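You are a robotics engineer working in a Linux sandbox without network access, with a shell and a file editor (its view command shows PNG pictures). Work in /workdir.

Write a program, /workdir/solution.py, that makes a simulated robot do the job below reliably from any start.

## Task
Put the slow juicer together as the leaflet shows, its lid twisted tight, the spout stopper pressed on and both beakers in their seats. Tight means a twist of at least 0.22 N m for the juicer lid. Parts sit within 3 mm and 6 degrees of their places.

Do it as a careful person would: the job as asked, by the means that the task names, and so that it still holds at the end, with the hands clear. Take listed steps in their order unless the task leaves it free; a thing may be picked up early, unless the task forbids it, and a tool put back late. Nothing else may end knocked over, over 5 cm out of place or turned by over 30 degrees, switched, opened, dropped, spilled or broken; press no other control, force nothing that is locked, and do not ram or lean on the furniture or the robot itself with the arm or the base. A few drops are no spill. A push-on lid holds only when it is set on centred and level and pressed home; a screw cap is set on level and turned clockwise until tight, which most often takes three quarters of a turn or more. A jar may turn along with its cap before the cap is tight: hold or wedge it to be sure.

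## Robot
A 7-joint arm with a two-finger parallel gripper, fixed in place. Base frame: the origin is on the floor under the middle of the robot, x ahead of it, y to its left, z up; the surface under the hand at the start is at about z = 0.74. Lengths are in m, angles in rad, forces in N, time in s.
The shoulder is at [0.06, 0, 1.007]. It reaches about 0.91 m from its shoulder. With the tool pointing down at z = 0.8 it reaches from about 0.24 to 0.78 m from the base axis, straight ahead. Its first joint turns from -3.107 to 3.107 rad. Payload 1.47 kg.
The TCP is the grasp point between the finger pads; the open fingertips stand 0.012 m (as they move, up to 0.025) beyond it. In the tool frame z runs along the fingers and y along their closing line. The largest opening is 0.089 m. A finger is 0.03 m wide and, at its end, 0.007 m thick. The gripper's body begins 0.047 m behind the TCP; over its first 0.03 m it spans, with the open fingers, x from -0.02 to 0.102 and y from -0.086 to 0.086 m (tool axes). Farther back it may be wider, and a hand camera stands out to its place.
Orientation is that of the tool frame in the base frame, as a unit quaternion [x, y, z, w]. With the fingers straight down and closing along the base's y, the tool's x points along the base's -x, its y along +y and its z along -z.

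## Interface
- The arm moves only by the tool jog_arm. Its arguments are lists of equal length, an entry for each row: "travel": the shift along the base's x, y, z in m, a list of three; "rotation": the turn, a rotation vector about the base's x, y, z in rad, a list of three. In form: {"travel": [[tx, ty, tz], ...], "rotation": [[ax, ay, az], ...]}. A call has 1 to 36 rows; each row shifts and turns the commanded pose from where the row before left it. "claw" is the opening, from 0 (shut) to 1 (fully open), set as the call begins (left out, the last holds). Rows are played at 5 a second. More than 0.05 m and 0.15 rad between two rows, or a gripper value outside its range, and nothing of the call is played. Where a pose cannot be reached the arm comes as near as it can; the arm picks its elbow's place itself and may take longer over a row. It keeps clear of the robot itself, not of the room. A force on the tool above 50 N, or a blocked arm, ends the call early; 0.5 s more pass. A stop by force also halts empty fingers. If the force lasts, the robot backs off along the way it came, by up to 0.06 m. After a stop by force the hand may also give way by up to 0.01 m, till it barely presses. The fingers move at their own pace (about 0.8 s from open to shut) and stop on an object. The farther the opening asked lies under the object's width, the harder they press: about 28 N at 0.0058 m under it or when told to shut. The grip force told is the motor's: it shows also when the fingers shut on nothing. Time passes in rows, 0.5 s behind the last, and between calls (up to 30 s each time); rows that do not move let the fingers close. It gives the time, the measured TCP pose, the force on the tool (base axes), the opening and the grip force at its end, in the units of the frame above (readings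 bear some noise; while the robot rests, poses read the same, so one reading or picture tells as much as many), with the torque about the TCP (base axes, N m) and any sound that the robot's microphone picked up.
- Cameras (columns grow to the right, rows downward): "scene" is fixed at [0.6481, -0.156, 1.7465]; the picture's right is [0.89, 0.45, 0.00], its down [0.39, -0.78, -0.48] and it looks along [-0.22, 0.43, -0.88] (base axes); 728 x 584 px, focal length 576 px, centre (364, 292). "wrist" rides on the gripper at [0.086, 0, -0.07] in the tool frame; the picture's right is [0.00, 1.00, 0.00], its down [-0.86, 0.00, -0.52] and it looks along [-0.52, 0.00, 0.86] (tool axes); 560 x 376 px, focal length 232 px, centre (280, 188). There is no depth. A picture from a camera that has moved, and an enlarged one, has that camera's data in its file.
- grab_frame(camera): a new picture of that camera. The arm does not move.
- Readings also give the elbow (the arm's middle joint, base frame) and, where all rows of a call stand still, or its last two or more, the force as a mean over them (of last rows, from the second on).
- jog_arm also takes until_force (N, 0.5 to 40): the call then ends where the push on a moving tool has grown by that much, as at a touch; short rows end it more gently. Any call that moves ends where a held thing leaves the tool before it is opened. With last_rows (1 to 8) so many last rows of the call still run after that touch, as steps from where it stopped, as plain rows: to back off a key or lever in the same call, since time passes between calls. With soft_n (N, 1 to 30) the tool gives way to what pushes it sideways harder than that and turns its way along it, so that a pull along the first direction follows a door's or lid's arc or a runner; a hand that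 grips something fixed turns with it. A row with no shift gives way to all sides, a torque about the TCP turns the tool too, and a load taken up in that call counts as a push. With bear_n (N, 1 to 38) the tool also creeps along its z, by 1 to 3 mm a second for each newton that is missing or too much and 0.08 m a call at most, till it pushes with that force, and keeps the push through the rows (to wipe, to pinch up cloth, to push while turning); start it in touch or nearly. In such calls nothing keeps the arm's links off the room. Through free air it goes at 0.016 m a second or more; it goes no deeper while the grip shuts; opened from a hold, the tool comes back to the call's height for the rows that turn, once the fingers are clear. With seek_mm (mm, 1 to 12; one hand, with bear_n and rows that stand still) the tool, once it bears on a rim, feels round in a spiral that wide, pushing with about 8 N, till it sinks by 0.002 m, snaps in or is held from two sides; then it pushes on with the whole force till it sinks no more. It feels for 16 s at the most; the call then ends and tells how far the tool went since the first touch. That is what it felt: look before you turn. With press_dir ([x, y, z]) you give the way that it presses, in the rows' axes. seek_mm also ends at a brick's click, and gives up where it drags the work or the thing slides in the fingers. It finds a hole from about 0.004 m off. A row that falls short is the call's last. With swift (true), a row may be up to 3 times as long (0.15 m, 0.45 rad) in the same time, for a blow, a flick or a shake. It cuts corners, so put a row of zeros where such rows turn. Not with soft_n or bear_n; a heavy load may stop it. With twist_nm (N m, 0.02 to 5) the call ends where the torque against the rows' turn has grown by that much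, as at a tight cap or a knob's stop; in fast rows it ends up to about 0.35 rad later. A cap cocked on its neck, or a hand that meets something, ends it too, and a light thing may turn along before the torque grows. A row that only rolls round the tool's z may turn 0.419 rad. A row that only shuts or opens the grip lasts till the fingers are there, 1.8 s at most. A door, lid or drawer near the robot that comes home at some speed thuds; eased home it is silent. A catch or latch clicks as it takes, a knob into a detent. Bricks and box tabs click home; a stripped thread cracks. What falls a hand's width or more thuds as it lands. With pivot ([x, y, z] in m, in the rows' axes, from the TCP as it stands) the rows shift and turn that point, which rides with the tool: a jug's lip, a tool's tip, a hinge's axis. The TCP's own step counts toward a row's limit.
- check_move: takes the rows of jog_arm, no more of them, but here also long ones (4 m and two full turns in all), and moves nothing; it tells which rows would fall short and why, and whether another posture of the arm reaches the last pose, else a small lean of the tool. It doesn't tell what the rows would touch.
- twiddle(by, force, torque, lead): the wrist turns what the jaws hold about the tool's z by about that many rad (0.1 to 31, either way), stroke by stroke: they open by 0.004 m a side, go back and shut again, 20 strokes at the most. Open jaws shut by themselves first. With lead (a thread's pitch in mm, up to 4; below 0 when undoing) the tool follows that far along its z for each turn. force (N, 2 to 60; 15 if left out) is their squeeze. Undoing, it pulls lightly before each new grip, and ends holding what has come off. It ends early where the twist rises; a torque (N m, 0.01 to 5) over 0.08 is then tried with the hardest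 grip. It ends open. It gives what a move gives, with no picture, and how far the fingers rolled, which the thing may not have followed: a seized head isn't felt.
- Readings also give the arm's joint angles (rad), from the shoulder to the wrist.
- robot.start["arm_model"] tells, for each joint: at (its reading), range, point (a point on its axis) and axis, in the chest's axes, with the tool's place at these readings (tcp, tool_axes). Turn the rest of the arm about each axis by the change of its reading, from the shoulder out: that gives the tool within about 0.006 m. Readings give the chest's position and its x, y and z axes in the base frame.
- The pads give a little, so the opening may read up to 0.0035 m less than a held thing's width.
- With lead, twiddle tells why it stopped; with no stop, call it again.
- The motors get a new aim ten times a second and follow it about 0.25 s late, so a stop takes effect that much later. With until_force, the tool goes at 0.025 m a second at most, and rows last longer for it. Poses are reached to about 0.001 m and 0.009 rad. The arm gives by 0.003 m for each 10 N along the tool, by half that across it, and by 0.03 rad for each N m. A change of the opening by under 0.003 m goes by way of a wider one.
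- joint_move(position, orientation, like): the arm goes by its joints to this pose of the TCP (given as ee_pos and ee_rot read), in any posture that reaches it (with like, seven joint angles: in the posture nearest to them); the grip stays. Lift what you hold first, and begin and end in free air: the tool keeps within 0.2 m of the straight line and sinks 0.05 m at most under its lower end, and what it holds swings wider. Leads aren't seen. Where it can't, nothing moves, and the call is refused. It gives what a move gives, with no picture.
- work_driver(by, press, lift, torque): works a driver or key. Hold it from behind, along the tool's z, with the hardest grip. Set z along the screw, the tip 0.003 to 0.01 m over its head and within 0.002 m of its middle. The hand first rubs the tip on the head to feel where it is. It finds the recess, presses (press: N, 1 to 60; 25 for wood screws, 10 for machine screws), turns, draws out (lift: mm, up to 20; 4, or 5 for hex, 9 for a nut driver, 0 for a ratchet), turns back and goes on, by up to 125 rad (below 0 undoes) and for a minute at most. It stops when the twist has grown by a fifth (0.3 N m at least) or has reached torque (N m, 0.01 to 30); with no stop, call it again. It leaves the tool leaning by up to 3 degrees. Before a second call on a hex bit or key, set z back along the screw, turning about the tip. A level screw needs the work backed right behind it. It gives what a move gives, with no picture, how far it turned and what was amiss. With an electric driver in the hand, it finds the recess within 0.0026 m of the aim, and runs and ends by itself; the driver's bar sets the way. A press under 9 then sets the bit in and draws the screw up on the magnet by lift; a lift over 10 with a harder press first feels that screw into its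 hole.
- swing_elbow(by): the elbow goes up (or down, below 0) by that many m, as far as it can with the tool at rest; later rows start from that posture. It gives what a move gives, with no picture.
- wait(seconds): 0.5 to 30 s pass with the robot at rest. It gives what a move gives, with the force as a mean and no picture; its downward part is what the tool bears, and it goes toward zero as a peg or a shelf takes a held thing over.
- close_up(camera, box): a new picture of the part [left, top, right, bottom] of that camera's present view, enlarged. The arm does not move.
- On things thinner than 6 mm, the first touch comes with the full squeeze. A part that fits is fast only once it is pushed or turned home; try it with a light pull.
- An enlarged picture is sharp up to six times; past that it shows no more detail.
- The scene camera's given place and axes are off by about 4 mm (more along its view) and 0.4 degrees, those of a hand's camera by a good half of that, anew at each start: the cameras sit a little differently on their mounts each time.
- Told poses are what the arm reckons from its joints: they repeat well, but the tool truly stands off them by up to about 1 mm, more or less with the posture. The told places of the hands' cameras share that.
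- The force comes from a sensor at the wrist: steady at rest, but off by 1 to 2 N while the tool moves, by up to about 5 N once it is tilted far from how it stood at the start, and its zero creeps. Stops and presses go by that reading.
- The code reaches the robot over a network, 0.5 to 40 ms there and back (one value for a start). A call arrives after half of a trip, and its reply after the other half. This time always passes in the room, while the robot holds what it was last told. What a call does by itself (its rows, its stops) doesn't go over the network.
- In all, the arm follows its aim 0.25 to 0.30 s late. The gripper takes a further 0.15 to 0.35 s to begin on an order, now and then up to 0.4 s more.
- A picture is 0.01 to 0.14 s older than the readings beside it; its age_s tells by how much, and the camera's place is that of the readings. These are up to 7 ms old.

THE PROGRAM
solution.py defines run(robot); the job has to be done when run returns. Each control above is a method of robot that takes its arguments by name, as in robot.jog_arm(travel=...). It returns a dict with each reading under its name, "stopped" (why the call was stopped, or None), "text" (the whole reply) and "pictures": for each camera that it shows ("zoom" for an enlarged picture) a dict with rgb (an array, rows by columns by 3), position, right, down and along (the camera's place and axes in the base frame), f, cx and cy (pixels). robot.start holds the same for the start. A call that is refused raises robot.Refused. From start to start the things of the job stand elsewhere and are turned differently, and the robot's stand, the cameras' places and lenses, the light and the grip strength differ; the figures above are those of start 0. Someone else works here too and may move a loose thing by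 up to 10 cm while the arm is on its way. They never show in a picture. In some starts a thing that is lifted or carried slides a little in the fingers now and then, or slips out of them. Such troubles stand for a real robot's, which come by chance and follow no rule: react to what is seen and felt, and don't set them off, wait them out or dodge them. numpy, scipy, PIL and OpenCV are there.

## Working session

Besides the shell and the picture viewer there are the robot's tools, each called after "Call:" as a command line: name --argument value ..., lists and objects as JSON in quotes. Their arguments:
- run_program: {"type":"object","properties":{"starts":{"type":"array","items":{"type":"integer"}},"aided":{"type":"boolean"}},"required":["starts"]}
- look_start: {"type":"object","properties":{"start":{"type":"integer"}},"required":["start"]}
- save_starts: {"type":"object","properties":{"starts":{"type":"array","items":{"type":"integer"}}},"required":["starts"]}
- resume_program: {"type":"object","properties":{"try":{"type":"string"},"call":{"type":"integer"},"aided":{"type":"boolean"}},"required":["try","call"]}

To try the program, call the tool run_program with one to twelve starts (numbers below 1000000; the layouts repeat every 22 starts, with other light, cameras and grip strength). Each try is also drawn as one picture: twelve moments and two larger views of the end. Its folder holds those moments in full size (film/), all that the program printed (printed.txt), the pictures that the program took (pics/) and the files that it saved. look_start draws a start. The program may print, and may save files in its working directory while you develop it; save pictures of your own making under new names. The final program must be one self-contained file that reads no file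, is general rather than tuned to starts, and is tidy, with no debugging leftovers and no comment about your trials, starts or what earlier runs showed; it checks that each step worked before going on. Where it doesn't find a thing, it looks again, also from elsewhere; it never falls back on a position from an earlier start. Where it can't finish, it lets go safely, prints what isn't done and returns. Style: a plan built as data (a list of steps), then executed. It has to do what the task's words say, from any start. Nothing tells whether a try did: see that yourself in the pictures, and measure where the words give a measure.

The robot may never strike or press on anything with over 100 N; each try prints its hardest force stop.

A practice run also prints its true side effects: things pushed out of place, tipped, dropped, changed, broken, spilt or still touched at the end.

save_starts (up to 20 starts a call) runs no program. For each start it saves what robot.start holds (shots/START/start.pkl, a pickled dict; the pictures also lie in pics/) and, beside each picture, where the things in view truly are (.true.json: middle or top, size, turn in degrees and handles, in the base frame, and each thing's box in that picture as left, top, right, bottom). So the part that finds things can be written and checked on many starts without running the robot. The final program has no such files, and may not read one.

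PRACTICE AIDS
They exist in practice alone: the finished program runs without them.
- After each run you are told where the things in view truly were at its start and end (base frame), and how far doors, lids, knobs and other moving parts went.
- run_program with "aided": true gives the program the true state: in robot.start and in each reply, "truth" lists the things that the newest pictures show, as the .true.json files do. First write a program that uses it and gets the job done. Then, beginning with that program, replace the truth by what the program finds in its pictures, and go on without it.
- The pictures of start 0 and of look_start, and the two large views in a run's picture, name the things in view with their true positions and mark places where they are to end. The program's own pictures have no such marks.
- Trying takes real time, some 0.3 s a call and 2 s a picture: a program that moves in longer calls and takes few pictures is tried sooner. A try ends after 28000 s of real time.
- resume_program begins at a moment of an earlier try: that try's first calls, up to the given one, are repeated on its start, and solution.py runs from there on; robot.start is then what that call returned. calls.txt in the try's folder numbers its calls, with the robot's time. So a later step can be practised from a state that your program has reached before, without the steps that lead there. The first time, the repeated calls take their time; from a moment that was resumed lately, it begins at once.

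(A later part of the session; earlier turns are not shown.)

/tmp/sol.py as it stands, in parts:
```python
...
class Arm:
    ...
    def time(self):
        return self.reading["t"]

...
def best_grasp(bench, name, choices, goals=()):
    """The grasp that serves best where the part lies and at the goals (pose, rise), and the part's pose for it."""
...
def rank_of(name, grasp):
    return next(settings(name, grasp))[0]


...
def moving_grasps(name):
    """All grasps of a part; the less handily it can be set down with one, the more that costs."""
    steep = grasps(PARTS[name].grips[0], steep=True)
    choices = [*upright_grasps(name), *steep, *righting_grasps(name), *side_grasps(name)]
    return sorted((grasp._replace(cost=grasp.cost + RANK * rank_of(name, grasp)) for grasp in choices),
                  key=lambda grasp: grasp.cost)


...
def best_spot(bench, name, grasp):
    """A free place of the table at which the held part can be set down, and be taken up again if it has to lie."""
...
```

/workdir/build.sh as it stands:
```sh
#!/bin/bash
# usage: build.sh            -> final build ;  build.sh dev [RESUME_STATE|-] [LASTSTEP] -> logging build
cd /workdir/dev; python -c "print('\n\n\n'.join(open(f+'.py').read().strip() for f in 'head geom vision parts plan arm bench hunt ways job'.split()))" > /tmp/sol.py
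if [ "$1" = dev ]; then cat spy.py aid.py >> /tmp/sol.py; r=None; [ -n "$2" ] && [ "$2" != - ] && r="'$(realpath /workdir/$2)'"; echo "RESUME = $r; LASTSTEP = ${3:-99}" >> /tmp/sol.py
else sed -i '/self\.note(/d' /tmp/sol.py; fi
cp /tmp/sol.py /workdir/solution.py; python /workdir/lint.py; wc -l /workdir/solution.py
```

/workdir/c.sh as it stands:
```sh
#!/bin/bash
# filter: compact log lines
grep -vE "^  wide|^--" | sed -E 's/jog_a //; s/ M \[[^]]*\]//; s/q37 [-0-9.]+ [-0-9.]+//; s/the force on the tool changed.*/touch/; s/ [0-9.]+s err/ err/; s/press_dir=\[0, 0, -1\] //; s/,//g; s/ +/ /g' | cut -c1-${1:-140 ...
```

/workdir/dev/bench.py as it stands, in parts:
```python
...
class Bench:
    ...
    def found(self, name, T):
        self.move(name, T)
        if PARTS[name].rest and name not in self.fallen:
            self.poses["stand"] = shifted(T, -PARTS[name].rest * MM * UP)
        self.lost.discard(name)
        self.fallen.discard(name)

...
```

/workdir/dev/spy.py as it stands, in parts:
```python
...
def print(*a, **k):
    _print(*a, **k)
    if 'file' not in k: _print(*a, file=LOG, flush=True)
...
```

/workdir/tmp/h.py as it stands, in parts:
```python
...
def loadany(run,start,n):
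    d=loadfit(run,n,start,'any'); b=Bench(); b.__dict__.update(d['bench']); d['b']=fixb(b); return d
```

```bash
cd /workdir; cat dev/job.py
```

```text
# ---------------------------------------------------------------- the job

# Bearing and distance of the places on the table that the hand's camera looks down on in a search.
LOOKOUTS = [(0.75, 0.6), (0.3, 0.56), (1.2, 0.56), (0.75, 0.44), (-0.1, 0.65), (1.6, 0.65), (0.5, 0.68), (1.0, 0.68)]
SURE, GOOD, FAIR = 1.2, 1.0, 0.75  # the merit of a sighting that counts at once, after further looks, or at last
ATTEMPTS = 10
PATIENCE = 1200  # s after which a step is not begun again
TWIST = 0.38  # N m, well over what counts as tight


class Job:
    """Does the steps of the plan; each action of the plan is a method of the same name."""

    def __init__(self, robot):
        self.arm = Arm(robot)
        self.bench = Bench()
        self.held = self.grasp = self.in_hand = None
        self.way_out = None

    # ---- moving

    @property
    def load(self):
        return (self.held, self.in_hand) if self.held else ()

    def travel(self, goal, floor=CEILING, **how):
        """Goes to a pose by a free way. Where the hand is hemmed in, it first edges toward more room."""
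        gap = max(self.arm.gap, how.get("claw", 0) * FULL_GAP)
        for _ in range(3):
            way = best_way(self.bench, self.arm.aim, goal, gap, self.load, floor)
            if way is not None:
                if self.arm.follow(way, **how):
                    raise Trouble("something is in the way")
                return self.arm.raise_elbow()
            steps = [shifted(self.arm.aim, 0.025 * np.r_[side, 0.5]) for side in COMPASS]
            self.arm.line(max(steps, key=lambda T: clearance(self.bench, T, gap, self.load).min() - (not reachable(T))),
                          5 * MM, until_force=8)
        raise Trouble("there is no free way for the arm")

    def approach(self, goal, **how):
        self.travel(goal, TABLE, until_force=8, **how)

    def hover(self, tool, height, **how):
        """Goes over this pose, with the lowest point of the hand and its load at this height."""
        points = np.r_[hand(0).surface(12 * MM), carried_by(self.load)]
        self.travel(within_reach(tool, tool[2, 3] + height - apply(tool, points)[:, 2].min()), **how)

    def overlook(self, angle, distance):
        self.travel(from_polar(angle, np.clip(distance - 0.1, 0.34, 0.58), TABLE + 0.42, lean_y=-0.54), TABLE + 0.2)

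    # ---- seeing

    def look_at(self, *names, margin=0.0):
        if self.held:
            self.bench.poses[self.held] = self.arm.tool @ self.in_hand
        return self.picture([(name, self.bench.poses[name]) for name in names], margin)

    def picture(self, things, margin):
        points = np.concatenate([apply(T, PARTS[name].shape.surface(8 * MM)) for name, T in things])
        view = self.arm.look(np.concatenate([points + margin * np.r_[way, 0] for way in COMPASS[::4]]))
        if self.held:
            self.bench.poses[self.held] = view.tool @ self.in_hand
        return view

    def sightings(self, wide, name, closer=True):
        """Where a wide view's colours suggest a standing thing: how well its edges bear that out, and its pose."""
        looks = f"{name} in stand" if PARTS[name].rest else name
        part = PARTS[looks]
        shift = max(15 * MM, part.shape.radius / 4.5)
        spans = np.array([shift, shift, 0, 0, 0, 0.25 if part.turns == 1 else 0.4])
        for guess in candidates(wide, self.bench, name):
            view = self.picture([(looks, guess)], shift) if closer else wide
            T, share = max((self.bench.fit([view], looks, guess @ upright((0, 0, 0), angle), ROUGHLY, spans)
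                            for angle in (np.arange(4) * np.pi / 4 if part.turns == 2 else [0])), key=itemgetter(1))
            if name == "base" and angle_between(T, self.bench.poses.get(name, T)) > np.pi / 2:
                T = T @ HALF_TURN
            if not self.bench.is_taken(name, T):
                yield share / part.seen, levelled(T, guess[2, 3])

    def examinations(self, wide, name, visited):
        """The like for a part that may lie any way up, on the table or on other things; no place is visited twice."""
        shape, home = PARTS[name].shape, self.bench.home(name)
        places = [(apply(guess, shape.middle), 0.02) for guess in candidates(wide, self.bench, name)]
        last = self.bench.middle(name) if name in self.bench.poses else None
        if last is not None:
            places.insert(1, (np.r_[last[:2], TABLE + 0.04], 0.05))
        if home is not None:
            over_seat = last is not None and np.linalg.norm((last - home[:3, 3])[:2]) < 0.06
            places.insert(0 if over_seat else len(places), (apply(home, shape.middle) + 0.025 * UP, 0.05))
        for middle, spread in places:
            for _ in range(2):
                if any(np.linalg.norm(middle - old) < 6 * MM for old in visited):
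                    break
                visited.append(middle)
                views = []
                for tool in viewpoints(self.bench, middle, 0.19 + shape.radius):
                    self.travel(tool, claw=1.0)
                    views.append(self.arm.look(middle + (shape.radius + spread + 0.02) * np.r_[np.eye(3), -np.eye(3)]))
                merit, T = any_pose(views, self.bench, name, middle, spread) if len(views) > 1 else (0, None)
                if merit > 0.95:
                    yield merit, T
                if merit > 0.6:
                    middle, spread = apply(T, shape.middle), 0.02

    def find(self, *names):
        """Searches for the lost ones of these things, first near where they were last, then lying any way up."""
        def lost():
            return sorted((name for name in names if name in self.bench.lost), key=self.bench.fallen.__contains__)

        def accept(name, bar):
            merit, T = max((s for s in seen[name] if not self.bench.is_taken(name, s[1])), key=MERIT, default=(0, None))
            if merit >= bar:
                self.bench.found(name, T)
            return merit >= bar

        last = [self.bench.middle(name) for name in lost() if name in self.bench.poses]
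        seen, visited = {name: [] for name in names}, {name: [] for name in names}
        for _ in range(2):
            for looks, lookout in enumerate([(bearing(p), span(p)) for p in last] + LOOKOUTS):
                if not lost():
                    return
                self.overlook(*lookout)
                wide = self.arm.look()
                for name in lost():
                    fallen = name in self.bench.fallen
                    guesses = self.examinations(wide, name, visited[name]) if fallen else self.sightings(wide, name)
                    for merit, T in guesses:
                        seen[name].append((merit, T))
                        if merit >= SURE:
                            break
                    accept(name, np.interp(looks, (0, 4), (SURE, GOOD)))
            for name in lost():
                if PARTS[name].grips and name not in self.bench.fallen:
                    self.bench.fallen.add(name)
                    seen[name].clear()
                elif not accept(name, FAIR):
                    raise Trouble(f"the {name} is nowhere to be seen")

    def track(self, view, name, shift):
        """Updates a loose thing from a view; gives how far it stands from where it was thought to be.

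        One view tells less of a lying part than the three did that found it, so it counts only if the part has moved.
        """
        old, points = self.bench.poses[name], PARTS[name].shape.surface(8 * MM)
        looks = f"{name} in stand" if self.bench.is_in_stand(name) else name
        T, share = self.bench.fit([view], looks, old, ON_TABLE, np.array([shift, shift, 0, 0, 0, 0.2]))
        moved = np.linalg.norm(apply(T, points) - apply(old, points), axis=1).max()
        if share < (0.85 if standing(old) else 0.6) * PARTS[looks].seen or (moved > 6 * MM and not standing(old)):
            self.bench.lose(name)
            self.find(name)
            return np.inf
        if not standing(old):
            return 0
        self.bench.move(name, T)
        return moved

    def is_unchanged(self, name, margin, slack):
        """Tells whether a part and the things round it are still where they were seen, and finds those that are not."""
        self.bench.review(self.arm.overview(), name)
        moved = self.track(self.look_at(name, margin=margin), name, 0.8 * slack)
        unchanged = moved < slack and not self.bench.lost
        self.find(*WANTED)
        return unchanged

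    def check_hold(self, view):
        """Measures how the part sits in the fingers: it slides downward, and it may swing, above all in a pinch."""
        closing, steep, T = view.tool[:3, 1], self.grasp.steep, view.tool @ self.in_hand
        level = unit(np.cross(UP, closing))
        frame = pose(apply(view.tool, [0, 0, fingertip(self.arm.gap) - self.grasp.pivot]),
                     np.c_[level, closing, np.cross(level, closing)])

        def fit(start, sigmas, shifts, turns):
            found = self.bench.fit([view], self.held, start, sigmas, np.r_[np.multiply(shifts, MM), turns], frame)
            risen = not steep and (found[0] @ self.grasp.pose - view.tool)[2, 3] > 4 * MM
            return self.bench.fit([view], self.held, start, sigmas, frame=frame) if risen else found

        if self.grasp.pinch:
            searches = [((2, 0, 12), (0, 0.8, 0.15)), ((0, 1, 12), (0.06, 0, 0.15)), ((2, 1, 1), (0.03, 0.15, 0.06))]
            for shifts, turns in searches[not steep:]:
                T, share = fit(T, SWUNG, shifts, turns)
        else:
            slid = fit(T, SLID + np.eye(6)[0] * steep * MM, (2 * steep, 0, max(12, self.grasp.depth / MM)), (0, 0, 0))
            swung = fit(T, SWUNG, (2, 0, 12), (0, 0.8 if steep else 0.15, 0))
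            doubt = 0.12 if steep else 0.12 + angle_between(T, swung[0])
            T, share = swung if swung[1] > slid[1] + doubt else slid
        seen = share >= 0.7 * PARTS[self.held].seen
        if seen:
            self.in_hand, self.bench.poses[self.held] = inverse(view.tool) @ T, T
        return seen

    def check_seat(self, step):
        """Tells whether the part is seen in its seat, in doubt from two sides, and notes where it is seen."""
        name, part = step.part, PARTS[step.part]
        home = self.bench.poses[name] = nearest_turn(name, self.bench.seat(step), self.bench.poses[name])
        views = []
        for sigmas, shift in ((IN_SEAT, 0), (NEAR_SEAT, 4 * MM)):
            if views:
                roll = polar(self.arm.aim)[5]
                self.hover(straight_over(home, roll - np.copysign(1.8, roll)),
                           max(self.bench.top(), home[2, 3] + part.shape.height) + 0.03)
            views.append(self.look_at(name, step.carrier))
            T, share = self.bench.fit(views, name, home, sigmas, np.array([shift, shift, 6 * MM + shift, 0, 0, 0]))
            off = np.linalg.norm(apply(T, part.shape.middle) - apply(home, part.shape.middle))
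            self.note("seated", (inverse(home) @ T)[:3, 3], f"lean {np.degrees(lean_of(T)):.1f} share {share:.2f}")
            if share >= 0.8 * part.seen and off < 2 * MM + shift / 4 and angle_between(home, T) < 0.08:
                self.bench.poses[name] = levelled(T, home[2, 3])
                return True
        self.bench.poses[name] = T
        if share < 0.8 * part.seen:
            self.bench.fell(name, home)
        return False

    # ---- handling

    def holds(self):
        if not self.held or self.arm.gap < 1 * MM:
            return False
        return abs(self.arm.gap + 1 * MM - self.grasp.width) < 3.5 * MM + 0.05 * self.grasp.width * self.grasp.steep

    def take_hold(self, name, grasp, T):
        """Goes down round the part from just over it and shuts the fingers."""
        self.way_out = self.arm.aim
        self.arm.line(backed(T @ grasp.pose, grasp, 6 * MM))
        if self.arm.line(T @ grasp.pose, 4 * MM, until_force=5):
            self.bench.fell(name, T)
            raise Trouble(f"the fingers met something on their way round the {name}")
        self.arm.claw(0)
        self.held, self.grasp, self.in_hand = name, grasp, inverse(self.arm.tool) @ T
        self.in_hand[1, 3] = inverse(grasp.pose)[1, 3]
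        if not self.holds():
            raise Trouble(f"the fingers did not close on the {name}")

    def let_go(self):
        self.bench.poses[self.held] = self.arm.tool @ self.in_hand
        self.held = self.way_out = None
        self.arm.claw(self.grasp.opening)
        self.arm.line(backed(self.arm.aim, self.grasp, 15 * MM), 0.01)

    def pick(self, name, grasp, T, rise):
        """Looks twice on the way to the part and lifts it; tells whether all stayed as it had been seen."""
        low, high = PARTS[name].shape.heights(T)
        self.bench.tried[name].append(T @ grasp.pose)
        self.bench.poses[name] = T
        self.hover(T @ grasp.pose, max(CEILING, high + 0.025), claw=grasp.opening / FULL_GAP)
        if not self.is_unchanged(name, 20 * MM, 15 * MM):
            return False
        T = nearest_turn(name, self.bench.poses[name], T)
        self.approach(backed(T @ grasp.pose, grasp, 15 * MM))
        if not self.is_unchanged(name, 5 * MM, 5 * MM):
            return False
        self.take_hold(name, grasp, nearest_turn(name, self.bench.poses[name], T))
        self.way_out = None
        if low < TABLE + 8 * MM:
            self.arm.line(shifted(self.arm.aim, LIFT * UP), 0.012)
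        elif self.arm.line(shifted(self.arm.aim, max(LIFT, rise) * UP), 5 * MM, until_force=10):
            self.let_go()
            self.bench.fell(name, self.bench.poses[name])
            raise Trouble(f"the {name} is stuck")
        if not self.holds():
            raise Trouble(f"the {name} slipped out of the fingers")
        return True

    def fetch(self, step):
        """Picks a part up to bring it to its seat; where no grasp serves for both, it is righted or moved first."""
        name, rise = step.part, step.entry * MM + 5 * MM
        for _ in range(ATTEMPTS):
            self.find(name)
            choices = seating_grasps(name, self.bench.poses[name])
            grasp, T = best_grasp(self.bench, name, choices, [(self.bench.seat(step), rise)])
            if grasp is None:
                self.move_aside(name, rise)
            elif self.pick(name, grasp, T, rise):
                return
        raise Trouble(f"the {name} could not be picked up for its seat")

    def move_aside(self, name, rise):
        grasp, T = best_grasp(self.bench, name, moving_grasps(name))
        if grasp is None and PARTS[name].shape.radius < 0.03:
            grasp, T = best_grasp(self.bench, name, skew_grasps(name, self.bench.poses[name]))
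        if grasp is None:
            self.bench.fell(name, self.bench.poses[name])
            raise Trouble(f"there is no way to grasp the {name}")
        if self.pick(name, grasp, T, rise):
            self.put_aside()

    def put_aside(self):
        """Sets the held part down on a free spot of the table, as upright as the grasp allows."""
        name = self.held
        for _ in range(3):
            grasp = self.grasp._replace(pose=inverse(self.in_hand))
            grasp = grasp if rank_of(name, grasp) <= rank_of(name, self.grasp) else self.grasp
            spot, before = best_spot(self.bench, name, grasp), self.in_hand
            self.hover(spot @ grasp.pose, TABLE + 0.07)
            seen = self.check_hold(self.look_at(name, margin=0.025 * grasp.steep))
            if angle_between(before, self.in_hand) < 0.15:
                break
        tool = spot @ grasp.pose
        drop = PARTS[name].shape.heights(tool @ self.in_hand)[0] - TABLE
        self.approach(shifted(tool, (max(-drop, 0) + 15 * MM) * UP))
        self.arm.line(shifted(tool, -(drop + 8 * MM) * UP), 2.5 * MM, until_force=4)
        self.let_go()
        T = self.bench.poses[name]
        if seen and standing(T) and not (grasp.steep or PARTS[name].rest):
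            self.bench.poses[name] = levelled(T, TABLE)
        else:
            self.bench.fell(name, T)

    def bring(self, step):
        """Brings the held part just over its seat; gives the pose that it has at home."""
        name, rise, missed = step.part, step.entry * MM + 5 * MM, 0
        for _ in range(ATTEMPTS):
            _, home = best_pose(self.bench, name, self.grasp._replace(pose=inverse(self.in_hand)),
                                turnings(name, self.bench.seat(step)), rise)
            if home is None:
                raise Trouble(f"the {name} cannot be brought to its seat in this grasp")
            self.hover(home @ inverse(self.in_hand), max(home[2, 3] + rise + 0.02, TABLE + 0.1))
            view = self.look_at(name, "base")
            if not self.check_hold(view):
                raise Trouble(f"the {name} does not sit in the fingers as it should")
            if self.track(view, "base", 8 * MM) > 10 * MM:
                continue
            home = nearest_turn(name, self.bench.seat(step), home)
            self.approach(shifted(home, rise * UP) @ inverse(self.in_hand))
            view = self.look_at(name, step.carrier)
            self.check_hold(view)
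            T, share = self.bench.fit([view], step.carrier, self.bench.poses[step.carrier], ON_CARRIER,
                                      np.array([2 * MM, 2 * MM, 0, 0, 0, 0.05]))
            if share >= 0.7 * PARTS[step.carrier].seen:
                self.bench.move(step.carrier, T)
                home = nearest_turn(name, self.bench.seat(step), home)
                self.arm.settle(shifted(home, rise * UP) @ inverse(self.in_hand))
                self.way_out = self.arm.aim
                return home
            missed += 1
            if missed == 3 and step.carrier in self.bench.carriers:
                self.bench.fell(step.carrier, self.bench.poses[step.carrier])
                break
        raise Trouble(f"the seat of the {name} does not stay where it was seen")

    def height_over(self, home):
        return (self.arm.tool @ self.in_hand)[2, 3] - home[2, 3]

    def lower(self, home, force):
        goal = shifted(self.arm.aim, -(self.height_over(home) + 8 * MM) * UP)
        return self.arm.line(goal, 2.5 * MM, until_force=force)

    def wiggle(self):
        """Feels for the seat in a small spiral, bearing down lightly."""
        start, share = self.arm.aim, np.linspace(0, 1, 29)[1:]
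        radii, angles = 1.8 * MM * np.sin(np.pi * share ** 1.5), 7 * np.pi * share
        rows = [shifted(start, [r * np.cos(a), r * np.sin(a), 0]) for r, a in zip(radii, angles)]
        self.arm.follow(rows + [start] * 4, bear_n=3, press_dir=[0, 0, -1])

    def insert(self, step, home):
        """Lowers the held part until it is borne at the height of its seat."""
        self.bench.tried[step.part].append(home @ inverse(self.in_hand))
        for slack in (2 * MM, 2 * MM, 5 * MM):
            touched = self.lower(home, 4)
            self.note("lowered", self.height_over(home))
            if abs(self.height_over(home)) > 2 * MM:
                self.check_hold(self.look_at(step.part))
            if touched and self.height_over(home) <= slack:
                return
            if touched:
                self.wiggle()
        raise Trouble(f"the {step.part} does not go into its seat")

    def confirm(self, step):
        if not self.check_seat(step):
            raise Trouble(f"the {step.part} is not seen in its seat")
        self.bench.carriers[step.part] = step.carrier

    def recover(self, keep):
        """After trouble: counts a part that left the fingers as lost, backs out, and sets down what is not kept."""
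        if self.held and not self.holds():
            self.bench.fell(self.held, self.arm.tool @ self.in_hand)
            self.held = None
            self.arm.claw(self.grasp.opening)
        if self.held in self.bench.carriers:
            self.let_go()
        if self.way_out is not None:
            way_out, self.way_out = self.way_out, None
            self.arm.line(way_out, 6 * MM)
        if self.held and not keep:
            self.put_aside()

    # ---- the steps

    def limber_up(self, _):
        """Turns the last joint back from the end of its range."""
        roll = self.arm.reading["joint angles"][6]
        self.arm.line(self.arm.aim @ upright((0, 0, 0), np.clip(roll, -1.8, 1.8) - roll))
        self.arm.raise_elbow()

    def spot(self, step):
        """Finds a tall thing with the scene camera, so that the arm can keep clear of it from the first move on."""
        name, overview = step.part, self.arm.overview()
        self.bench.edge = table_edge(overview)
        self.bench.review(overview)
        merit, T = max(self.sightings(overview, name, closer=False), key=MERIT, default=(0, None))
        if merit < FAIR:
            return self.find(name)
        self.bench.found(name, T)
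        self.overlook(bearing(T[:3, 3]), 0.6)
        T, share = self.bench.fit([self.arm.look()], name, T, ON_TABLE, np.array([0.025, 0.025, 0, 0, 0, 0.06]))
        if share >= PARTS[name].seen:
            self.bench.move(name, T)

    def measure(self, step):
        """Finds the camera's true place on its mount, and which way round the base stands, from four views of it."""
        name, views, poses = step.part, [], []
        self.find(name)
        T = self.bench.poses[name]
        for roll, height in ((-2.2, 0.20), (-0.75, 0.18), (0.75, 0.24), (2.2, 0.18)):
            self.hover(straight_over(T, roll), TABLE + height, claw=1.0)
            views.append(self.look_at(name, margin=0.01))
            place, share = self.bench.fit(views[-1:], name, T, ANYHOW, np.array([0.01, 0.01, 0.008, 0, 0, 0.04]))
            poses.append(place)
            if share < PARTS[name].seen:
                self.bench.lost.add(name)
                raise Trouble(f"the {name} is no longer where it was seen")
        misfit, correction, T = min((calibrate(views, PARTS[name].shape, [place @ way for place in poses], T @ way)
                                     for way in (np.eye(4), HALF_TURN)), key=itemgetter(0))
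        self.note("calibrated", misfit, correction[:3, 3])
        if misfit > 0.4 * MM:
            self.bench.lost.add(name)
            raise Trouble(f"the views of the {name} do not agree")
        self.arm.correction = correction
        self.bench.move(name, T)

    def survey(self, _):
        self.find(*WANTED)

    def set_in(self, step):
        self.find("base", step.part)
        if not (self.held or self.bench.is_home(step.part)):
            self.fetch(step)
        if self.held:
            self.insert(step, self.bring(step))
            self.let_go()
        self.confirm(step)

    def press_on(self, step):
        """A harder push than needed would lever the bowl up, so the force grows only until the snap is heard."""
        self.find("base")
        if not self.held:
            self.fetch(step)
        home = self.bring(step)
        self.arm.heard = ""
        for force in (4, 6, 9, 13):
            self.lower(home, force)
            self.note("pressed", self.height_over(home), self.arm.heard.strip())
            if "snap" in self.arm.heard.split("pop")[-1]:
                break
            self.wiggle()
        else:
            raise Trouble(f"the {step.part} does not snap on")
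        self.let_go()
        self.confirm(step)
        if "snap" not in self.arm.heard.split("pop")[-1]:
            del self.bench.carriers[step.part]
            raise Trouble(f"the {step.part} came loose again")

    def tighten(self, step):
        """Turns the part clockwise, stroke by stroke, until the twist is reached with the part down in its seat."""
        self.find(step.part)
        if apart(self.bench.poses[step.part], self.bench.seat(step)) > 7 * MM:
            self.set_in(seating(step.part))
        self.bench.carriers[step.part] = step.carrier
        for _ in range(12):
            grasp, T, angle = best_stroke(self.bench, step.part)
            self.travel(backed(T @ grasp.pose, grasp, 15 * MM), TABLE, claw=grasp.opening / FULL_GAP)
            idle = self.arm.twist
            self.take_hold(step.part, grasp, T)
            tight = False
            for share in np.diff(np.linspace(0, angle, int(angle / 0.8) + 2)):
                axis = upright((self.arm.aim @ self.in_hand)[:3, 3])
                rows = [nudged(self.arm.aim, np.r_[0, 0, 0, 0, 0, -a], axis) for a in np.linspace(0, share, 15)[1:]]
                tight = self.arm.follow(rows, bear_n=6, press_dir=[0, 0, -1],
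                                        twist_nm=float(np.clip(TWIST - (self.arm.twist - idle), 0.08, TWIST)))
                self.note("twist", tight, self.height_over(self.bench.seat(step)), self.arm.twist - idle)
                if tight:
                    break
            self.let_go()
            if tight:
                if not self.check_seat(step):
                    raise Trouble(f"the {step.part} binds before it is down")
                return
        raise Trouble(f"the {step.part} does not get tight")

    def stand_clear(self, _):
        if self.held:
            self.arm.line(shifted(self.arm.aim, -(self.arm.aim[2, 3] - TABLE) * UP), 5 * MM, until_force=4)
            self.let_go()
        self.overlook(*LOOKOUTS[0])


def carry_out(job, step, errors):
    """Does a step and tells whether it got done. After trouble it starts again, with its carrier if that came off."""
    began = job.arm.time
    for attempt in range(ATTEMPTS):
        if job.arm.time > began + PATIENCE:
            break
        upset = step.carrier in job.bench.fallen
        try:
            if step is not PLAN[-1] or attempt < 2:
                job.recover(keep=attempt % 2 == 1 and not upset)
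            if upset and not carry_out(job, seating(step.carrier), errors):
                break
            getattr(job, step.action.replace(" ", "_"))(step)
            return True
        except errors as trouble:
            print(f"{step.action} {step.part}: {trouble}")
    return False


def run(robot):
    job, errors = Job(robot), (Trouble, robot.Refused, ValueError)
    for done, step in enumerate(PLAN):
        if not carry_out(job, step, errors):
            carry_out(job, PLAN[-1], errors)
            print("Not done:", "; ".join(f"{s.action} {s.part}" for s in PLAN[done:-1]))
            return
    print("The juicer is put together.")
```

```bash
cd /workdir; cat tmp/h.py; cat lg.sh; ls; ls -d runs/* 2>/dev/null | tail; diff <(cat tmp/final_b.py) <(./build.sh >/dev/null; cat solution.py); cp tmp/final_b.py solution.py
```

```text
exec(open('/workdir/tmp/pl.py').read().split("if __name__")[0])
def fixb(b):
    b.tried={n:[] for n in PARTS}; return b
def loadany(run,start,n):
    d=loadfit(run,n,start,'any'); b=Bench(); b.__dict__.update(d['bench']); d['b']=fixb(b); return d
#!/bin/bash
# lg.sh run_start (e.g. 15_7) [from-pattern] [count] [width]: compact log
f=/workdir/runs/$(printf %03d ${1%_*})_start${1#*_}/log.txt
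if [ -n "$2" ]; then grep -A${3:-30} -m1 -- "$2" $f | cut -c1-${4:-210}; else grep -E "^[^ ]|fit|STOP|XTRA|HEARD|^    |wide" $f | cut -c1-150; fi
build.sh
c.sh
dev
dev_ctx10
dev_ctx11
dev_ctx3a
dev_ctx4
dev_ctx5
dev_ctx6
dev_ctx8
dev_ctx9
lg.sh
lint.py
mont.py
pics
runs
shots
solution.py
start0
sub.py
tmp
runs/034_start98
runs/034_start99
runs/035_start100
runs/035_start97
runs/035_start98
runs/035_start99
runs/036_start100
runs/036_start32
runs/036_start54
runs/036_start98
535c535
< LOADED_STAND = Shape(*GATE.solids, *(Laid(solid, pose((0, 0, -4 * MM))) for solid in STAND.solids))
---
> GATE_IN_STAND = Shape(*GATE.solids, *(Laid(solid, pose((0, 0, -4 * MM))) for solid in STAND.solids))
578c578
<     "loaded stand": Part(LOADED_STAND, ["yellow"], 0.45, turns=2),
---
>     "gate in stand": Part(GATE_IN_STAND, ["yellow"], 0.45, turns=2),
602c602
<                   [Grip(17.2, 67.5, 83)], [Hold("y", 0, 83, 7)], (0, 84)),
---
>                   [Grip(17.2, 67.5, 83)], [Hold("y", 0, 83, 7), Hold("y", 0, 24, 8)], (0, 84)),
900,901c900,901
<         """Gives a thing a new pose; what is seated on it goes along."""
<         for rider in self.riders(name):
---
>         """Gives a thing a new pose; what is seated on it goes along, and so does a stand that it has not left."""
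>         for rider in ["stand"] if self.is_in_stand(name) else self.riders(name):
946a947,950
>     def is_in_stand(self, name):
>         return (name not in self.lost and "stand" in self.poses
>                 and apart(self.poses[name], self.poses["stand"]) < (PARTS[name].rest + 0.1) * MM)
> 
1006c1010
<             view.blinds = self.things(name)
---
>             view.blinds = self.things(*name.split(" in "))
1593c1597
<         looks = "loaded stand" if PARTS[name].rest else name
---
>         looks = f"{name} in stand" if PARTS[name].rest else name
1671c1675,1676
<         T, share = self.bench.fit([view], name, old, ON_TABLE, np.array([shift, shift, 0, 0, 0, 0.2]))
---
>         looks = f"{name} in stand" if self.bench.is_in_stand(name) else name
>         T, share = self.bench.fit([view], looks, old, ON_TABLE, np.array([shift, shift, 0, 0, 0, 0.2]))
1673c1678
<         if share < (0.85 if standing(old) else 0.6) * PARTS[name].seen or (moved > 6 * MM and not standing(old)):
---
>         if share < (0.85 if standing(old) else 0.6) * PARTS[looks].seen or (moved > 6 * MM and not standing(old)):
1698c1703,1705
<             return self.bench.fit([view], self.held, start, sigmas, np.r_[np.multiply(shifts, MM), turns], frame)
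---
>             found = self.bench.fit([view], self.held, start, sigmas, np.r_[np.multiply(shifts, MM), turns], frame)
>             risen = not steep and (found[0] @ self.grasp.pose - view.tool)[2, 3] > 4 * MM
>             return self.bench.fit([view], self.held, start, sigmas, frame=frame) if risen else found
1707c1714,1715
<             T, share = swung if swung[1] > slid[1] + 0.12 else slid
---
>             doubt = 0.12 if steep else 0.12 + angle_between(T, swung[0])
>             T, share = swung if swung[1] > slid[1] + doubt else slid
1737c1745,1747
<         return bool(self.held) and -4.5 * MM < self.arm.gap - self.grasp.width < 2.5 * MM and self.arm.gap > 1 * MM
---
>         if not self.held or self.arm.gap < 1 * MM:
>             return False
>         return abs(self.arm.gap + 1 * MM - self.grasp.width) < 3.5 * MM + 0.05 * self.grasp.width * self.grasp.steep
```

```bash
cd /workdir; cat > tmp/c54.py <<'E'
exec(open('/workdir/tmp/h.py').read())
import glob
print(sorted(glob.glob('/workdir/runs/036_start54/any*'))[-5:])
d=loadany(36,54,132); b=d['b']; print(d.keys())
print(b.lost, b.fallen)
print({k:(v if not hasattr(v,'shape') else v.shape) for k,v in d.items() if k not in('bench','b','views')})
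E
python tmp/c54.py; ./lg.sh 36_54 "== 13" 70 | ./c.sh 170
```

```text
['/workdir/runs/036_start54/any136.pkl', '/workdir/runs/036_start54/any137.pkl', '/workdir/runs/036_start54/any138.pkl', '/workdir/runs/036_start54/any139.pkl', '/workdir/runs/036_start54/any140.pkl']
dict_keys(['views', 'name', 'middle', 'spread', 'T2', 'share', 'bench', 'truth', 'v', 'b'])
{'auger'} {'auger'}
{'name': 'auger', 'middle': (3,), 'spread': 0.02, 'T2': (4, 4), 'share': (), 'truth': {'base': {'name': 'juicer base', 'centre': [0.541, 0.483, 0.815], 'size': [0.304, 0.128, 0.151], 'yaw': 150.0, 'tilt': 0, 'foot_top_z': [0.74, 0.891]}, 'juice beaker': {'name': 'juice beaker', 'centre': [0.449, 0.536, 0.793], 'size': [0.072, 0.072, 0.08], 'yaw': -118.0, 'tilt': 0, 'foot_top_z': [0.753, 0.833]}, 'pulp beaker': {'name': 'pulp beaker', 'centre': [0.633, 0.43, 0.793], 'size': [0.072, 0.072, 0.08], 'yaw': 42.0, 'tilt': 0, 'foot_top_z': [0.753, 0.833]}, 'sieve': {'name': 'juice sieve', 'centre': [0.449, 0.537, 0.83], 'size': [0.076, 0.076, 0.031], 'yaw': -26.0, 'tilt': 0, 'foot_top_z': [0.815, 0.846]}, 'bowl': {'name': 'juicer bowl', 'centre': [0.539, 0.484, 0.882], 'size': [0.192, 0.106, 0.055], 'yaw': 149.0, 'tilt': 0, 'foot_top_z': [0.855, 0.91]}, 'gate': {'name': 'pulp gate', 'centre': [0.615, 0.438, 0.877], 'size': [0.026, 0.004, 0.036], 'yaw': -120.0, 'tilt': 0, 'foot_top_z': [0.859, 0.895]}, 'ring': {'name': 'sealing ring', 'centre': [0.54, 0.483, 0.866], 'size': [0.032, 0.032, 0.012], 'yaw': -159.0, 'tilt': 0, 'foot_top_z': [0.86, 0.872]}, 'cage': {'name': 'wiper cage', 'centre': [0.54, 0.482, 0.893], 'size': [0.094, 0.094, 0.066], 'yaw': 6.0, 'tilt': 0, 'foot_top_z': [0.86, 0.926]}, 'basket': {'name': 'strainer basket', 'centre': [0.54, 0.483, 0.901], 'size': [0.082, 0.082, 0.082], 'yaw':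 9.0, 'tilt': 0, 'foot_top_z': [0.86, 0.942]}, 'auger': {'name': 'juicer auger', 'centre': [0.531, 0.379, 0.769], 'size': [0.065, 0.064, 0.084], 'yaw': -155.0, 'tilt': 79, 'foot_top_z': [0.716, 0.821]}, 'hopper': {'name': 'feed hopper', 'centre': [0.202, 0.557, 0.76], 'size': [0.09, 0.09, 0.04], 'yaw': 35.0, 'tilt': 0, 'foot_top_z': [0.74, 0.78]}, 'pusher': {'name': 'food pusher', 'centre': [0.582, 0.132, 0.783], 'size': [0.038, 0.038, 0.086], 'yaw': 129.0, 'tilt': 0, 'foot_top_z': [0.74, 0.826]}, 'stopper': {'name': 'spout stopper', 'centre': [0.467, 0.526, 0.881], 'size': [0.021, 0.021, 0.02], 'yaw': -136.0, 'tilt': 0, 'foot_top_z': [0.871, 0.891]}, 'lid': {'name': 'juicer lid', 'centre': [0.328, 0.611, 0.79], 'size': [0.114, 0.114, 0.1], 'yaw': -43.0, 'tilt': 0, 'foot_top_z': [0.74, 0.84]}, 'stand': {'name': 'small drying stand', 'centre': [0.452, 0.334, 0.746], 'size': [0.04, 0.04, 0.013], 'yaw': -53.0, 'tilt': 0, 'foot_top_z': [0.74, 0.753]}, 'leaflet': {'name': 'slow juicer leaflet', 'centre': [0.75, 0.654, 0.873], 'size': [0.42, 0.193, 0.265], 'yaw': -49.0, 'tilt': 0, 'foot_top_z': [0.74, 1.005]}}, 'v': <View object at 0x7f715dee9400>}
== 13 set in auger call 317 565.5 896
 #318 t=569.7 n=14 claw=0.35 [519.4 252.2 891.8] F [0.2 0.2 0.0] gap 31.0 0.0 
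 fit130 auger 0.79 d [2.0 -0.1 -0.0] [0.0 0.0 0.0] at [523.6 255.2 -0.0] err [-1.4 0.2 0.1] tilt 0/0.0
 #322 t=573.0 n=2 until_force=8 [521.7 253.5 865.3] F [0.1 0.0 0.0] gap 31.0 0.1 
 fit131 auger 0.78 d [0.0 0.3 -0.0] [0.0 0.0 0.0] at [523.5 255.5 -0.1] err [-1.5 0.5 0.0] tilt 0/0.0
 #326 t=575.1 n=1 [521.7 253.5 857.6] F [0.4 0.2 0.0] gap 31.0 0.1 
 #327 t=576.7 n=5 until_force=5 [521.4 253.8 836.8] F [0.3 0.1 0.0] gap 31.0 0.0 
 #328 t=578.1 n=1 claw=0.00 [521.5 253.4 836.9] F [-0.1 0.2 -0.1] gap 17.6 28.0 
 #329 t=579.2 n=3 [521.5 253.9 872.0] F [0.1 0.3 -1.4] gap 17.6 27.7 
 #330 t=582.8 n=17 [536.2 373.1 1026.9] F [-0.2 0.1 0.7] gap 0.0 23.1 STOP row 13: the held thing left the tool; the command 
set in auger: stopped in row 13: the held thing left the tool
 #331 t=584.1 n=1 claw=0.35 [535.9 373.0 1024.0] F [0.1 0.3 0.0] gap 31.0 0.0 
 #332 t=586.7 n=10 [460.9 313.4 1160.9] F [0.5 0.3 -0.5] gap 31.0 0.0 
 #335 t=594.8 n=26 claw=1.00 [537.4 336.9 916.2] F [0.3 0.2 -0.4] gap 88.9 0.0 
 #338 t=600.7 n=21 claw=1.00 [544.0 385.5 978.9] F [0.0 0.3 -0.3] gap 88.9 0.2 
 #341 t=606.6 n=21 claw=1.00 [440.3 417.2 1018.6] F [0.6 0.2 -0.1] gap 88.9 0.0 
 #342 swing t=607.7 n=0 by=0.30 [440.7 417.1 1019.1] F [0.2 0.0 -0.3] gap 88.9 0.1 XTRA out of reach approached as far as the arm can: row 1
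 any132 auger merit 1.59 at [529. 379. 32.] tilt 79.0 err [-2.4 -0.5 2.6] true tilt 79
set in auger: there is no way to grasp the auger
 #345 t=642.0 n=23 [451.6 315.1 1160.6] F [0.3 0.2 0.0] gap 88.9 0.1 
 #348 t=650.2 n=26 claw=1.00 [537.2 337.4 915.1] F [0.5 -0.2 -0.3] gap 88.9 0.0 
 #349 swing t=651.3 n=0 by=0.30 [537.3 337.2 915.8] F [0.1 0.2 -0.1] gap 88.9 0.0 XTRA out of reach approached as far as the arm can: row 1
 #352 t=657.2 n=21 claw=1.00 [544.5 385.4 978.9] F [0.2 0.2 -0.4] gap 88.9 0.1 
 #355 t=663.1 n=21 claw=1.00 [440.0 417.8 1018.3] F [0.3 0.1 -0.6] gap 88.9 0.1 
 #356 swing t=664.2 n=0 by=0.30 [440.4 417.9 1018.7] F [0.6 -0.2 -0.5] gap 88.9 0.1 XTRA out of reach approached as far as the arm can: row 1
 any133 auger merit 1.59 at [529. 379. 32.] tilt 79.2 err [-2.4 -0.4 2.5] true tilt 79
set in auger: there is no way to grasp the auger
 #359 t=700.2 n=23 [451.5 315.0 1161.6] F [0.5 -0.1 -0.2] gap 88.9 0.0 
 #362 t=708.5 n=26 claw=1.00 [537.7 337.1 916.1] F [0.4 -0.3 -0.3] gap 88.9 0.1 
 #365 t=714.4 n=21 claw=1.00 [544.1 385.5 978.2] F [0.2 -0.2 -0.2] gap 88.9 0.1 
 #366 swing t=715.6 n=0 by=0.30 [544.1 385.3 978.5] F [0.4 0.1 -0.1] gap 88.9 0.0 XTRA out of reach approached as far as the arm can: row 1
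 #369 t=721.5 n=21 claw=1.00 [439.8 416.7 1018.9] F [0.3 -0.2 0.0] gap 88.9 0.0 
 any134 auger merit 1.66 at [528. 379. 32.] tilt 79.1 err [-2.5 -0.4 2.5] true tilt 79
set in auger: there is no way to grasp the auger
 #372 t=757.7 n=23 [451.7 315.6 1161.2] F [0.6 0.1 -0.3] gap 88.9 0.1 
 #375 t=765.8 n=26 claw=1.00 [537.6 337.7 915.4] F [0.5 0.1 -0.2] gap 88.9 0.1 
 #376 swing t=766.9 n=0 by=0.30 [537.9 337.3 915.7] F [0.5 0.0 -0.5] gap 88.9 0.0 XTRA out of reach approached as far as the arm can: row 1
 #379 t=772.8 n=21 claw=1.00 [543.8 384.9 978.1] F [0.6 -0.2 -0.3] gap 88.9 0.0 
 #382 t=778.8 n=21 claw=1.00 [440.3 416.8 1018.2] F [0.3 -0.4 -0.2] gap 88.9 0.1 
 #383 swing t=779.8 n=0 by=0.30 [440.3 417.1 1018.5] F [0.5 0.0 -0.2] gap 88.9 0.1 XTRA out of reach approached as far as the arm can: row 1
 any135 auger merit 1.64 at [529. 379. 31.] tilt 79.3 err [-2.5 -0.3 2.4] true tilt 79
set in auger: there is no way to grasp the auger
 #386 t=816.0 n=23 [451.8 315.9 1161.7] F [0.2 0.1 -0.7] gap 88.9 0.0 
 #389 t=824.3 n=26 claw=1.00 [537.2 338.1 915.9] F [0.4 -0.3 -0.5] gap 88.9 0.1 
 #390 swing t=825.3 n=0 by=0.30 [536.8 338.7 916.7] F [0.2 0.2 -0.4] gap 88.9 0.1 XTRA out of reach approached as far as the arm can: row 1
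 #393 t=831.2 n=21 claw=1.00 [543.9 384.1 978.5] F [0.4 -0.2 -0.4] gap 88.9 0.1 
 #394 swing t=832.4 n=0 by=0.30 [543.9 384.2 978.3] F [0.6 0.1 -0.5] gap 88.9 0.1 XTRA out of reach approached as far as the arm can: row 1
 #397 t=838.5 n=21 claw=1.00 [440.7 417.5 1018.4] F [0.7 -0.1 -0.4] gap 88.9 0.0 
 #398 swing t=839.3 n=0 by=0.30 [440.8 417.5 1018.7] F [0.4 0.0 -0.4] gap 88.9 0.1 XTRA out of reach approached as far as the arm can: row 1
 any136 auger merit 1.63 at [529. 379. 32.] tilt 79.1 err [-2.4 -0.4 2.6] true tilt 79
set in auger: there is no way to grasp the auger
 #401 t=875.6 n=23 [451.5 315.4 1161.6] F [0.7 0.4 -0.5] gap 88.9 0.1 
 #404 t=883.9 n=26 claw=1.00 [536.9 337.2 916.4] F [0.3 0.1 -0.3] gap 88.9 0.0 
 #405 swing t=885.0 n=0 by=0.30 [537.1 337.0 916.3] F [0.3 0.0 -0.6] gap 88.9 0.1 XTRA out of reach approached as far as the arm can: row 1
 #408 t=890.9 n=21 claw=1.00 [544.4 385.3 978.9] F [0.8 -0.1 -0.3] gap 88.9 0.2 
 #411 t=896.8 n=21 claw=1.00 [440.5 416.6 1018.7] F [0.9 0.2 -0.4] gap 88.9 0.1 
 #412 swing t=897.8 n=0 by=0.30 [440.6 417.3 1019.3] F [0.4 0.4 -0.4] gap 88.9 0.1 XTRA out of reach approached as far as the arm can: row 1
 any137 auger merit 1.68 at [529. 379. 32.] tilt 79.2 err [-2.4 -0.2 2.5] true tilt 79
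set in auger: there is no way to grasp the auger
 #415 t=934.1 n=23 [452.7 315.6 1160.7] F [0.3 0.5 0.0] gap 88.9 0.1 
 #418 t=942.4 n=26 claw=1.00 [536.4 337.0 915.6] F [0.8 0.1 -0.4] gap 88.9 0.0 
 #419 swing t=943.4 n=0 by=0.30 [536.6 337.1 915.5] F [-0.1 -0.1 -0.1] gap 88.9 0.1 XTRA out of reach approached as far as the arm can: row 1
 #422 t=949.4 n=21 claw=1.00 [544.1 385.1 978.5] F [0.3 0.3 0.3] gap 88.9 0.0 
 #423 swing t=950.5 n=0 by=0.30 [544.3 384.9 978.6] F [0.3 0.1 -0.3] gap 88.9 0.0 XTRA out of reach approached as far as the arm can: row 1
```

```bash
cd /workdir; cat > tmp/c54.py <<'E'
exec(open('/workdir/tmp/h.py').read())
import time
d=loadany(36,54,132); b=d['b']
b.found('auger', d['T2'])
t=time.time()
g,T=best_grasp(b,'auger',moving_grasps('auger'))
print(time.time()-t, g and (g.width,g.opening,g.cost,g.depth,rank_of('auger',g)))
if g:
    print(np.round(T@g.pose,3))
    print(best_spot(b,'auger',g))
E
python tmp/c54.py; cat tmp/pl.py | head -30
```

```text
7.982420206069946 (np.float64(0.05731432547082062), np.float64(0.06731432547082061), 38, np.float64(0.03662865724336514), 1)
[[ 0.27 -0.94  0.2   0.53]
 [-0.94 -0.21  0.25  0.36]
 [-0.19 -0.25 -0.95  0.78]
 [ 0.    0.    0.    1.  ]]
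[[ 0.04  0.92  0.38  0.58]
 [-0.1   0.38 -0.92  0.3 ]
 [-0.99  0.    0.1   0.76]
 [ 0.    0.    0.    1.  ]]
import os,time; os.environ['MODS']='geom vision parts plan arm bench hunt ways job'
exec(open('/workdir/dev/off.py').read())
TRUE = {'juicer base':'base','juice beaker':'juice beaker','pulp beaker':'pulp beaker','juice sieve':'sieve','juicer bowl':'bowl','pulp gate':'gate','sealing ring':'ring','wiper cage':'cage','strainer basket':'basket','juicer auger':'auger','feed hopper':'hopper','food pusher':'pusher','spout stopper':'stopper','juicer lid':'lid','small drying stand':'stand','slow juicer leaflet':'leaflet'}
def truth(s):
    P={}
    for cam in ('scene','wrist'):
        for e in json.load(open(f'shots/{s}/pics/000_{cam}.true.json'))['things']:
            if e['name'] in TRUE: P[TRUE[e['name']]]=upright(list(e['centre'][:2]) + [e['foot_top_z'][0]], np.radians(e['yaw'] + 90 * (e['name'] in ('pulp gate', 'small drying stand'))))
    return P
if __name__=='__main__':
  for s in map(int,sys.argv[1:]):
    b=Bench(); b.poses=truth(s); print('start',s,'missing',set(PARTS)-set(b.poses),'base',round(span(b.poses['base'][:3,3]),2)); out=[]; t=time.time()
    for st in PLAN:
        if st.carrier is None: continue
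        c=b.poses[st.carrier]; seat=upright(apply(c,np.array([st.seat[0],0,st.seat[1]])*MM),yaw_of(c))
        if st.part in b.poses:
            cost,g,T=best_grasp(b,st.part,seat,st.entry*MM+5*MM)
            out.append(f"{st.part[:7]}@{span(b.poses[st.part][:3,3]):.2f}:"+(f"{np.degrees(g.tilt):.0f}/{cost:.1f}" if g else 'NONE'))
        b.poses[st.part]=seat; b.carriers[st.part]=st.carrier
    print('  ',' '.join(out),f'{time.time()-t:.0f}s')
```

```bash
cd /workdir; cat dev/aid.py; ls runs/036_start54/*.pkl | grep state; ./build.sh dev runs/036_start54/state13.pkl 13
```

```text
TRUE = {'juicer base':'base','juice beaker':'juice beaker','pulp beaker':'pulp beaker','juice sieve':'sieve','juicer bowl':'bowl','pulp gate':'gate','sealing ring':'ring','wiper cage':'cage','strainer basket':'basket','juicer auger':'auger','feed hopper':'hopper','food pusher':'pusher','spout stopper':'stopper','juicer lid':'lid','small drying stand':'stand','slow juicer leaflet':'leaflet'}
def _truth(reply):
    t = reply.get('truth') or []
    t = t['things'] if isinstance(t, dict) else t
    return {TRUE[e['name']]: e for e in t if e['name'] in TRUE}
_carry = carry_out
def carry_out(job, step, errors):
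    k = PLAN.index(step)
    if RESUME and 'done' not in LAST:
        st = pickle.load(open(RESUME, 'rb'))
        if k < st['step']: return True
        LAST['done'] = 1; LAST['n'] += st['n']; job.arm.correction = st['corr']; job.bench.__dict__.update(st['bench'])
    if k > LASTSTEP: return True
    log('==', k, step.action, step.part, 'call', LAST['n'], job.arm.reading['t'], round(time.time()-T0))
    pickle.dump(dict(step=k, n=LAST['n'], corr=job.arm.correction, bench=job.bench.__dict__), open(f'state{k}.pkl', 'wb'))
    return _carry(job, step, errors)
_run = run
def run(robot):
    robot = Spy(robot)
    if RESUME:
        robot.start = {**robot.wait(seconds=0.5), 'pictures': robot.grab_frame(camera='wrist')['pictures']}
    try: _run(robot)
    except SystemError: print('CAP')
    except Exception: traceback.print_exc(file=__import__('sys').stdout)
    print('real', round(time.time()-T0))
runs/036_start54/state0.pkl
runs/036_start54/state1.pkl
runs/036_start54/state10.pkl
runs/036_start54/state11.pkl
runs/036_start54/state12.pkl
runs/036_start54/state13.pkl
runs/036_start54/state2.pkl
runs/036_start54/state3.pkl
runs/036_start54/state4.pkl
runs/036_start54/state5.pkl
runs/036_start54/state6.pkl
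runs/036_start54/state7.pkl
runs/036_start54/state8.pkl
runs/036_start54/state9.pkl
2151 /workdir/solution.py
```

Call:
resume_program --try "036_start54" --call 317 --aided true

```text
start 54: the program ran to its end; ended at 744 s after 90 calls; force stops 0; side effects: none; picture: runs/037_start54/film.png
truly, at the start (base frame, m): juicer base middle [0.541, 0.483, 0.815], turned 150.0 degrees; juice beaker middle [0.103, 0.683, 0.78], turned -162.0 degrees; pulp beaker middle [0.799, 0.067, 0.78], turned 67.0 degrees; juice sieve middle [0.324, 0.422, 0.755], turned 34.0 degrees; juicer bowl middle [0.197, 0.815, 0.767], turned -28.0 degrees; pulp gate middle [0.451, 0.333, 0.762], turned -53.0 degrees; sealing ring middle [0.398, 0.302, 0.746], turned -143.0 degrees; wiper cage middle [0.81, 0.329, 0.773], turned -40.0 degrees; strainer basket middle [0.691, 0.208, 0.781], turned -21.0 degrees; juicer auger middle [0.525, 0.255, 0.782], turned -146.0 degrees; feed hopper middle [0.202, 0.557, 0.76], turned 35.0 degrees; food pusher middle [0.582, 0.132, 0.783], turned 129.0 degrees; spout stopper middle [0.415, 0.409, 0.75], turned -121.0 degrees; juicer lid middle [0.328, 0.611, 0.79], turned -43.0 degrees
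truly, at the end (base frame, m): juicer base middle [0.541, 0.483, 0.815], turned 150.0 degrees; juice beaker middle [0.449, 0.536, 0.793], turned -118.0 degrees; pulp beaker middle [0.633, 0.43, 0.793], turned 42.0 degrees; juice sieve middle [0.449, 0.536, 0.83], turned -26.0 degrees; juicer bowl middle [0.539, 0.484, 0.882], turned 149.0 degrees; pulp gate middle [0.615, 0.438, 0.877], turned -120.0 degrees; wiper cage middle [0.54, 0.482, 0.893], turned 6.0 degrees; strainer basket middle [0.54, 0.483, 0.901], turned 9.0 degrees; juicer auger middle [0.54, 0.483, 0.916], turned 114.0 degrees; feed hopper middle [0.202, 0.557, 0.76], turned 35.0 degrees; food pusher middle [0.582, 0.132, 0.783], turned 129.0 degrees; spout stopper middle [0.467, 0.526, 0.881], turned -136.0 degrees; juicer lid middle [0.328, 0.611, 0.79], turned -43.0 degrees; small drying stand middle [0.452, 0.334, 0.746], turned -53.0 degrees; slow juicer leaflet middle [0.75, 0.654, 0.873], turned -49.0 degrees
set in auger: stopped in row 13: the held thing left the tool
The juicer is put together.
real 710
```

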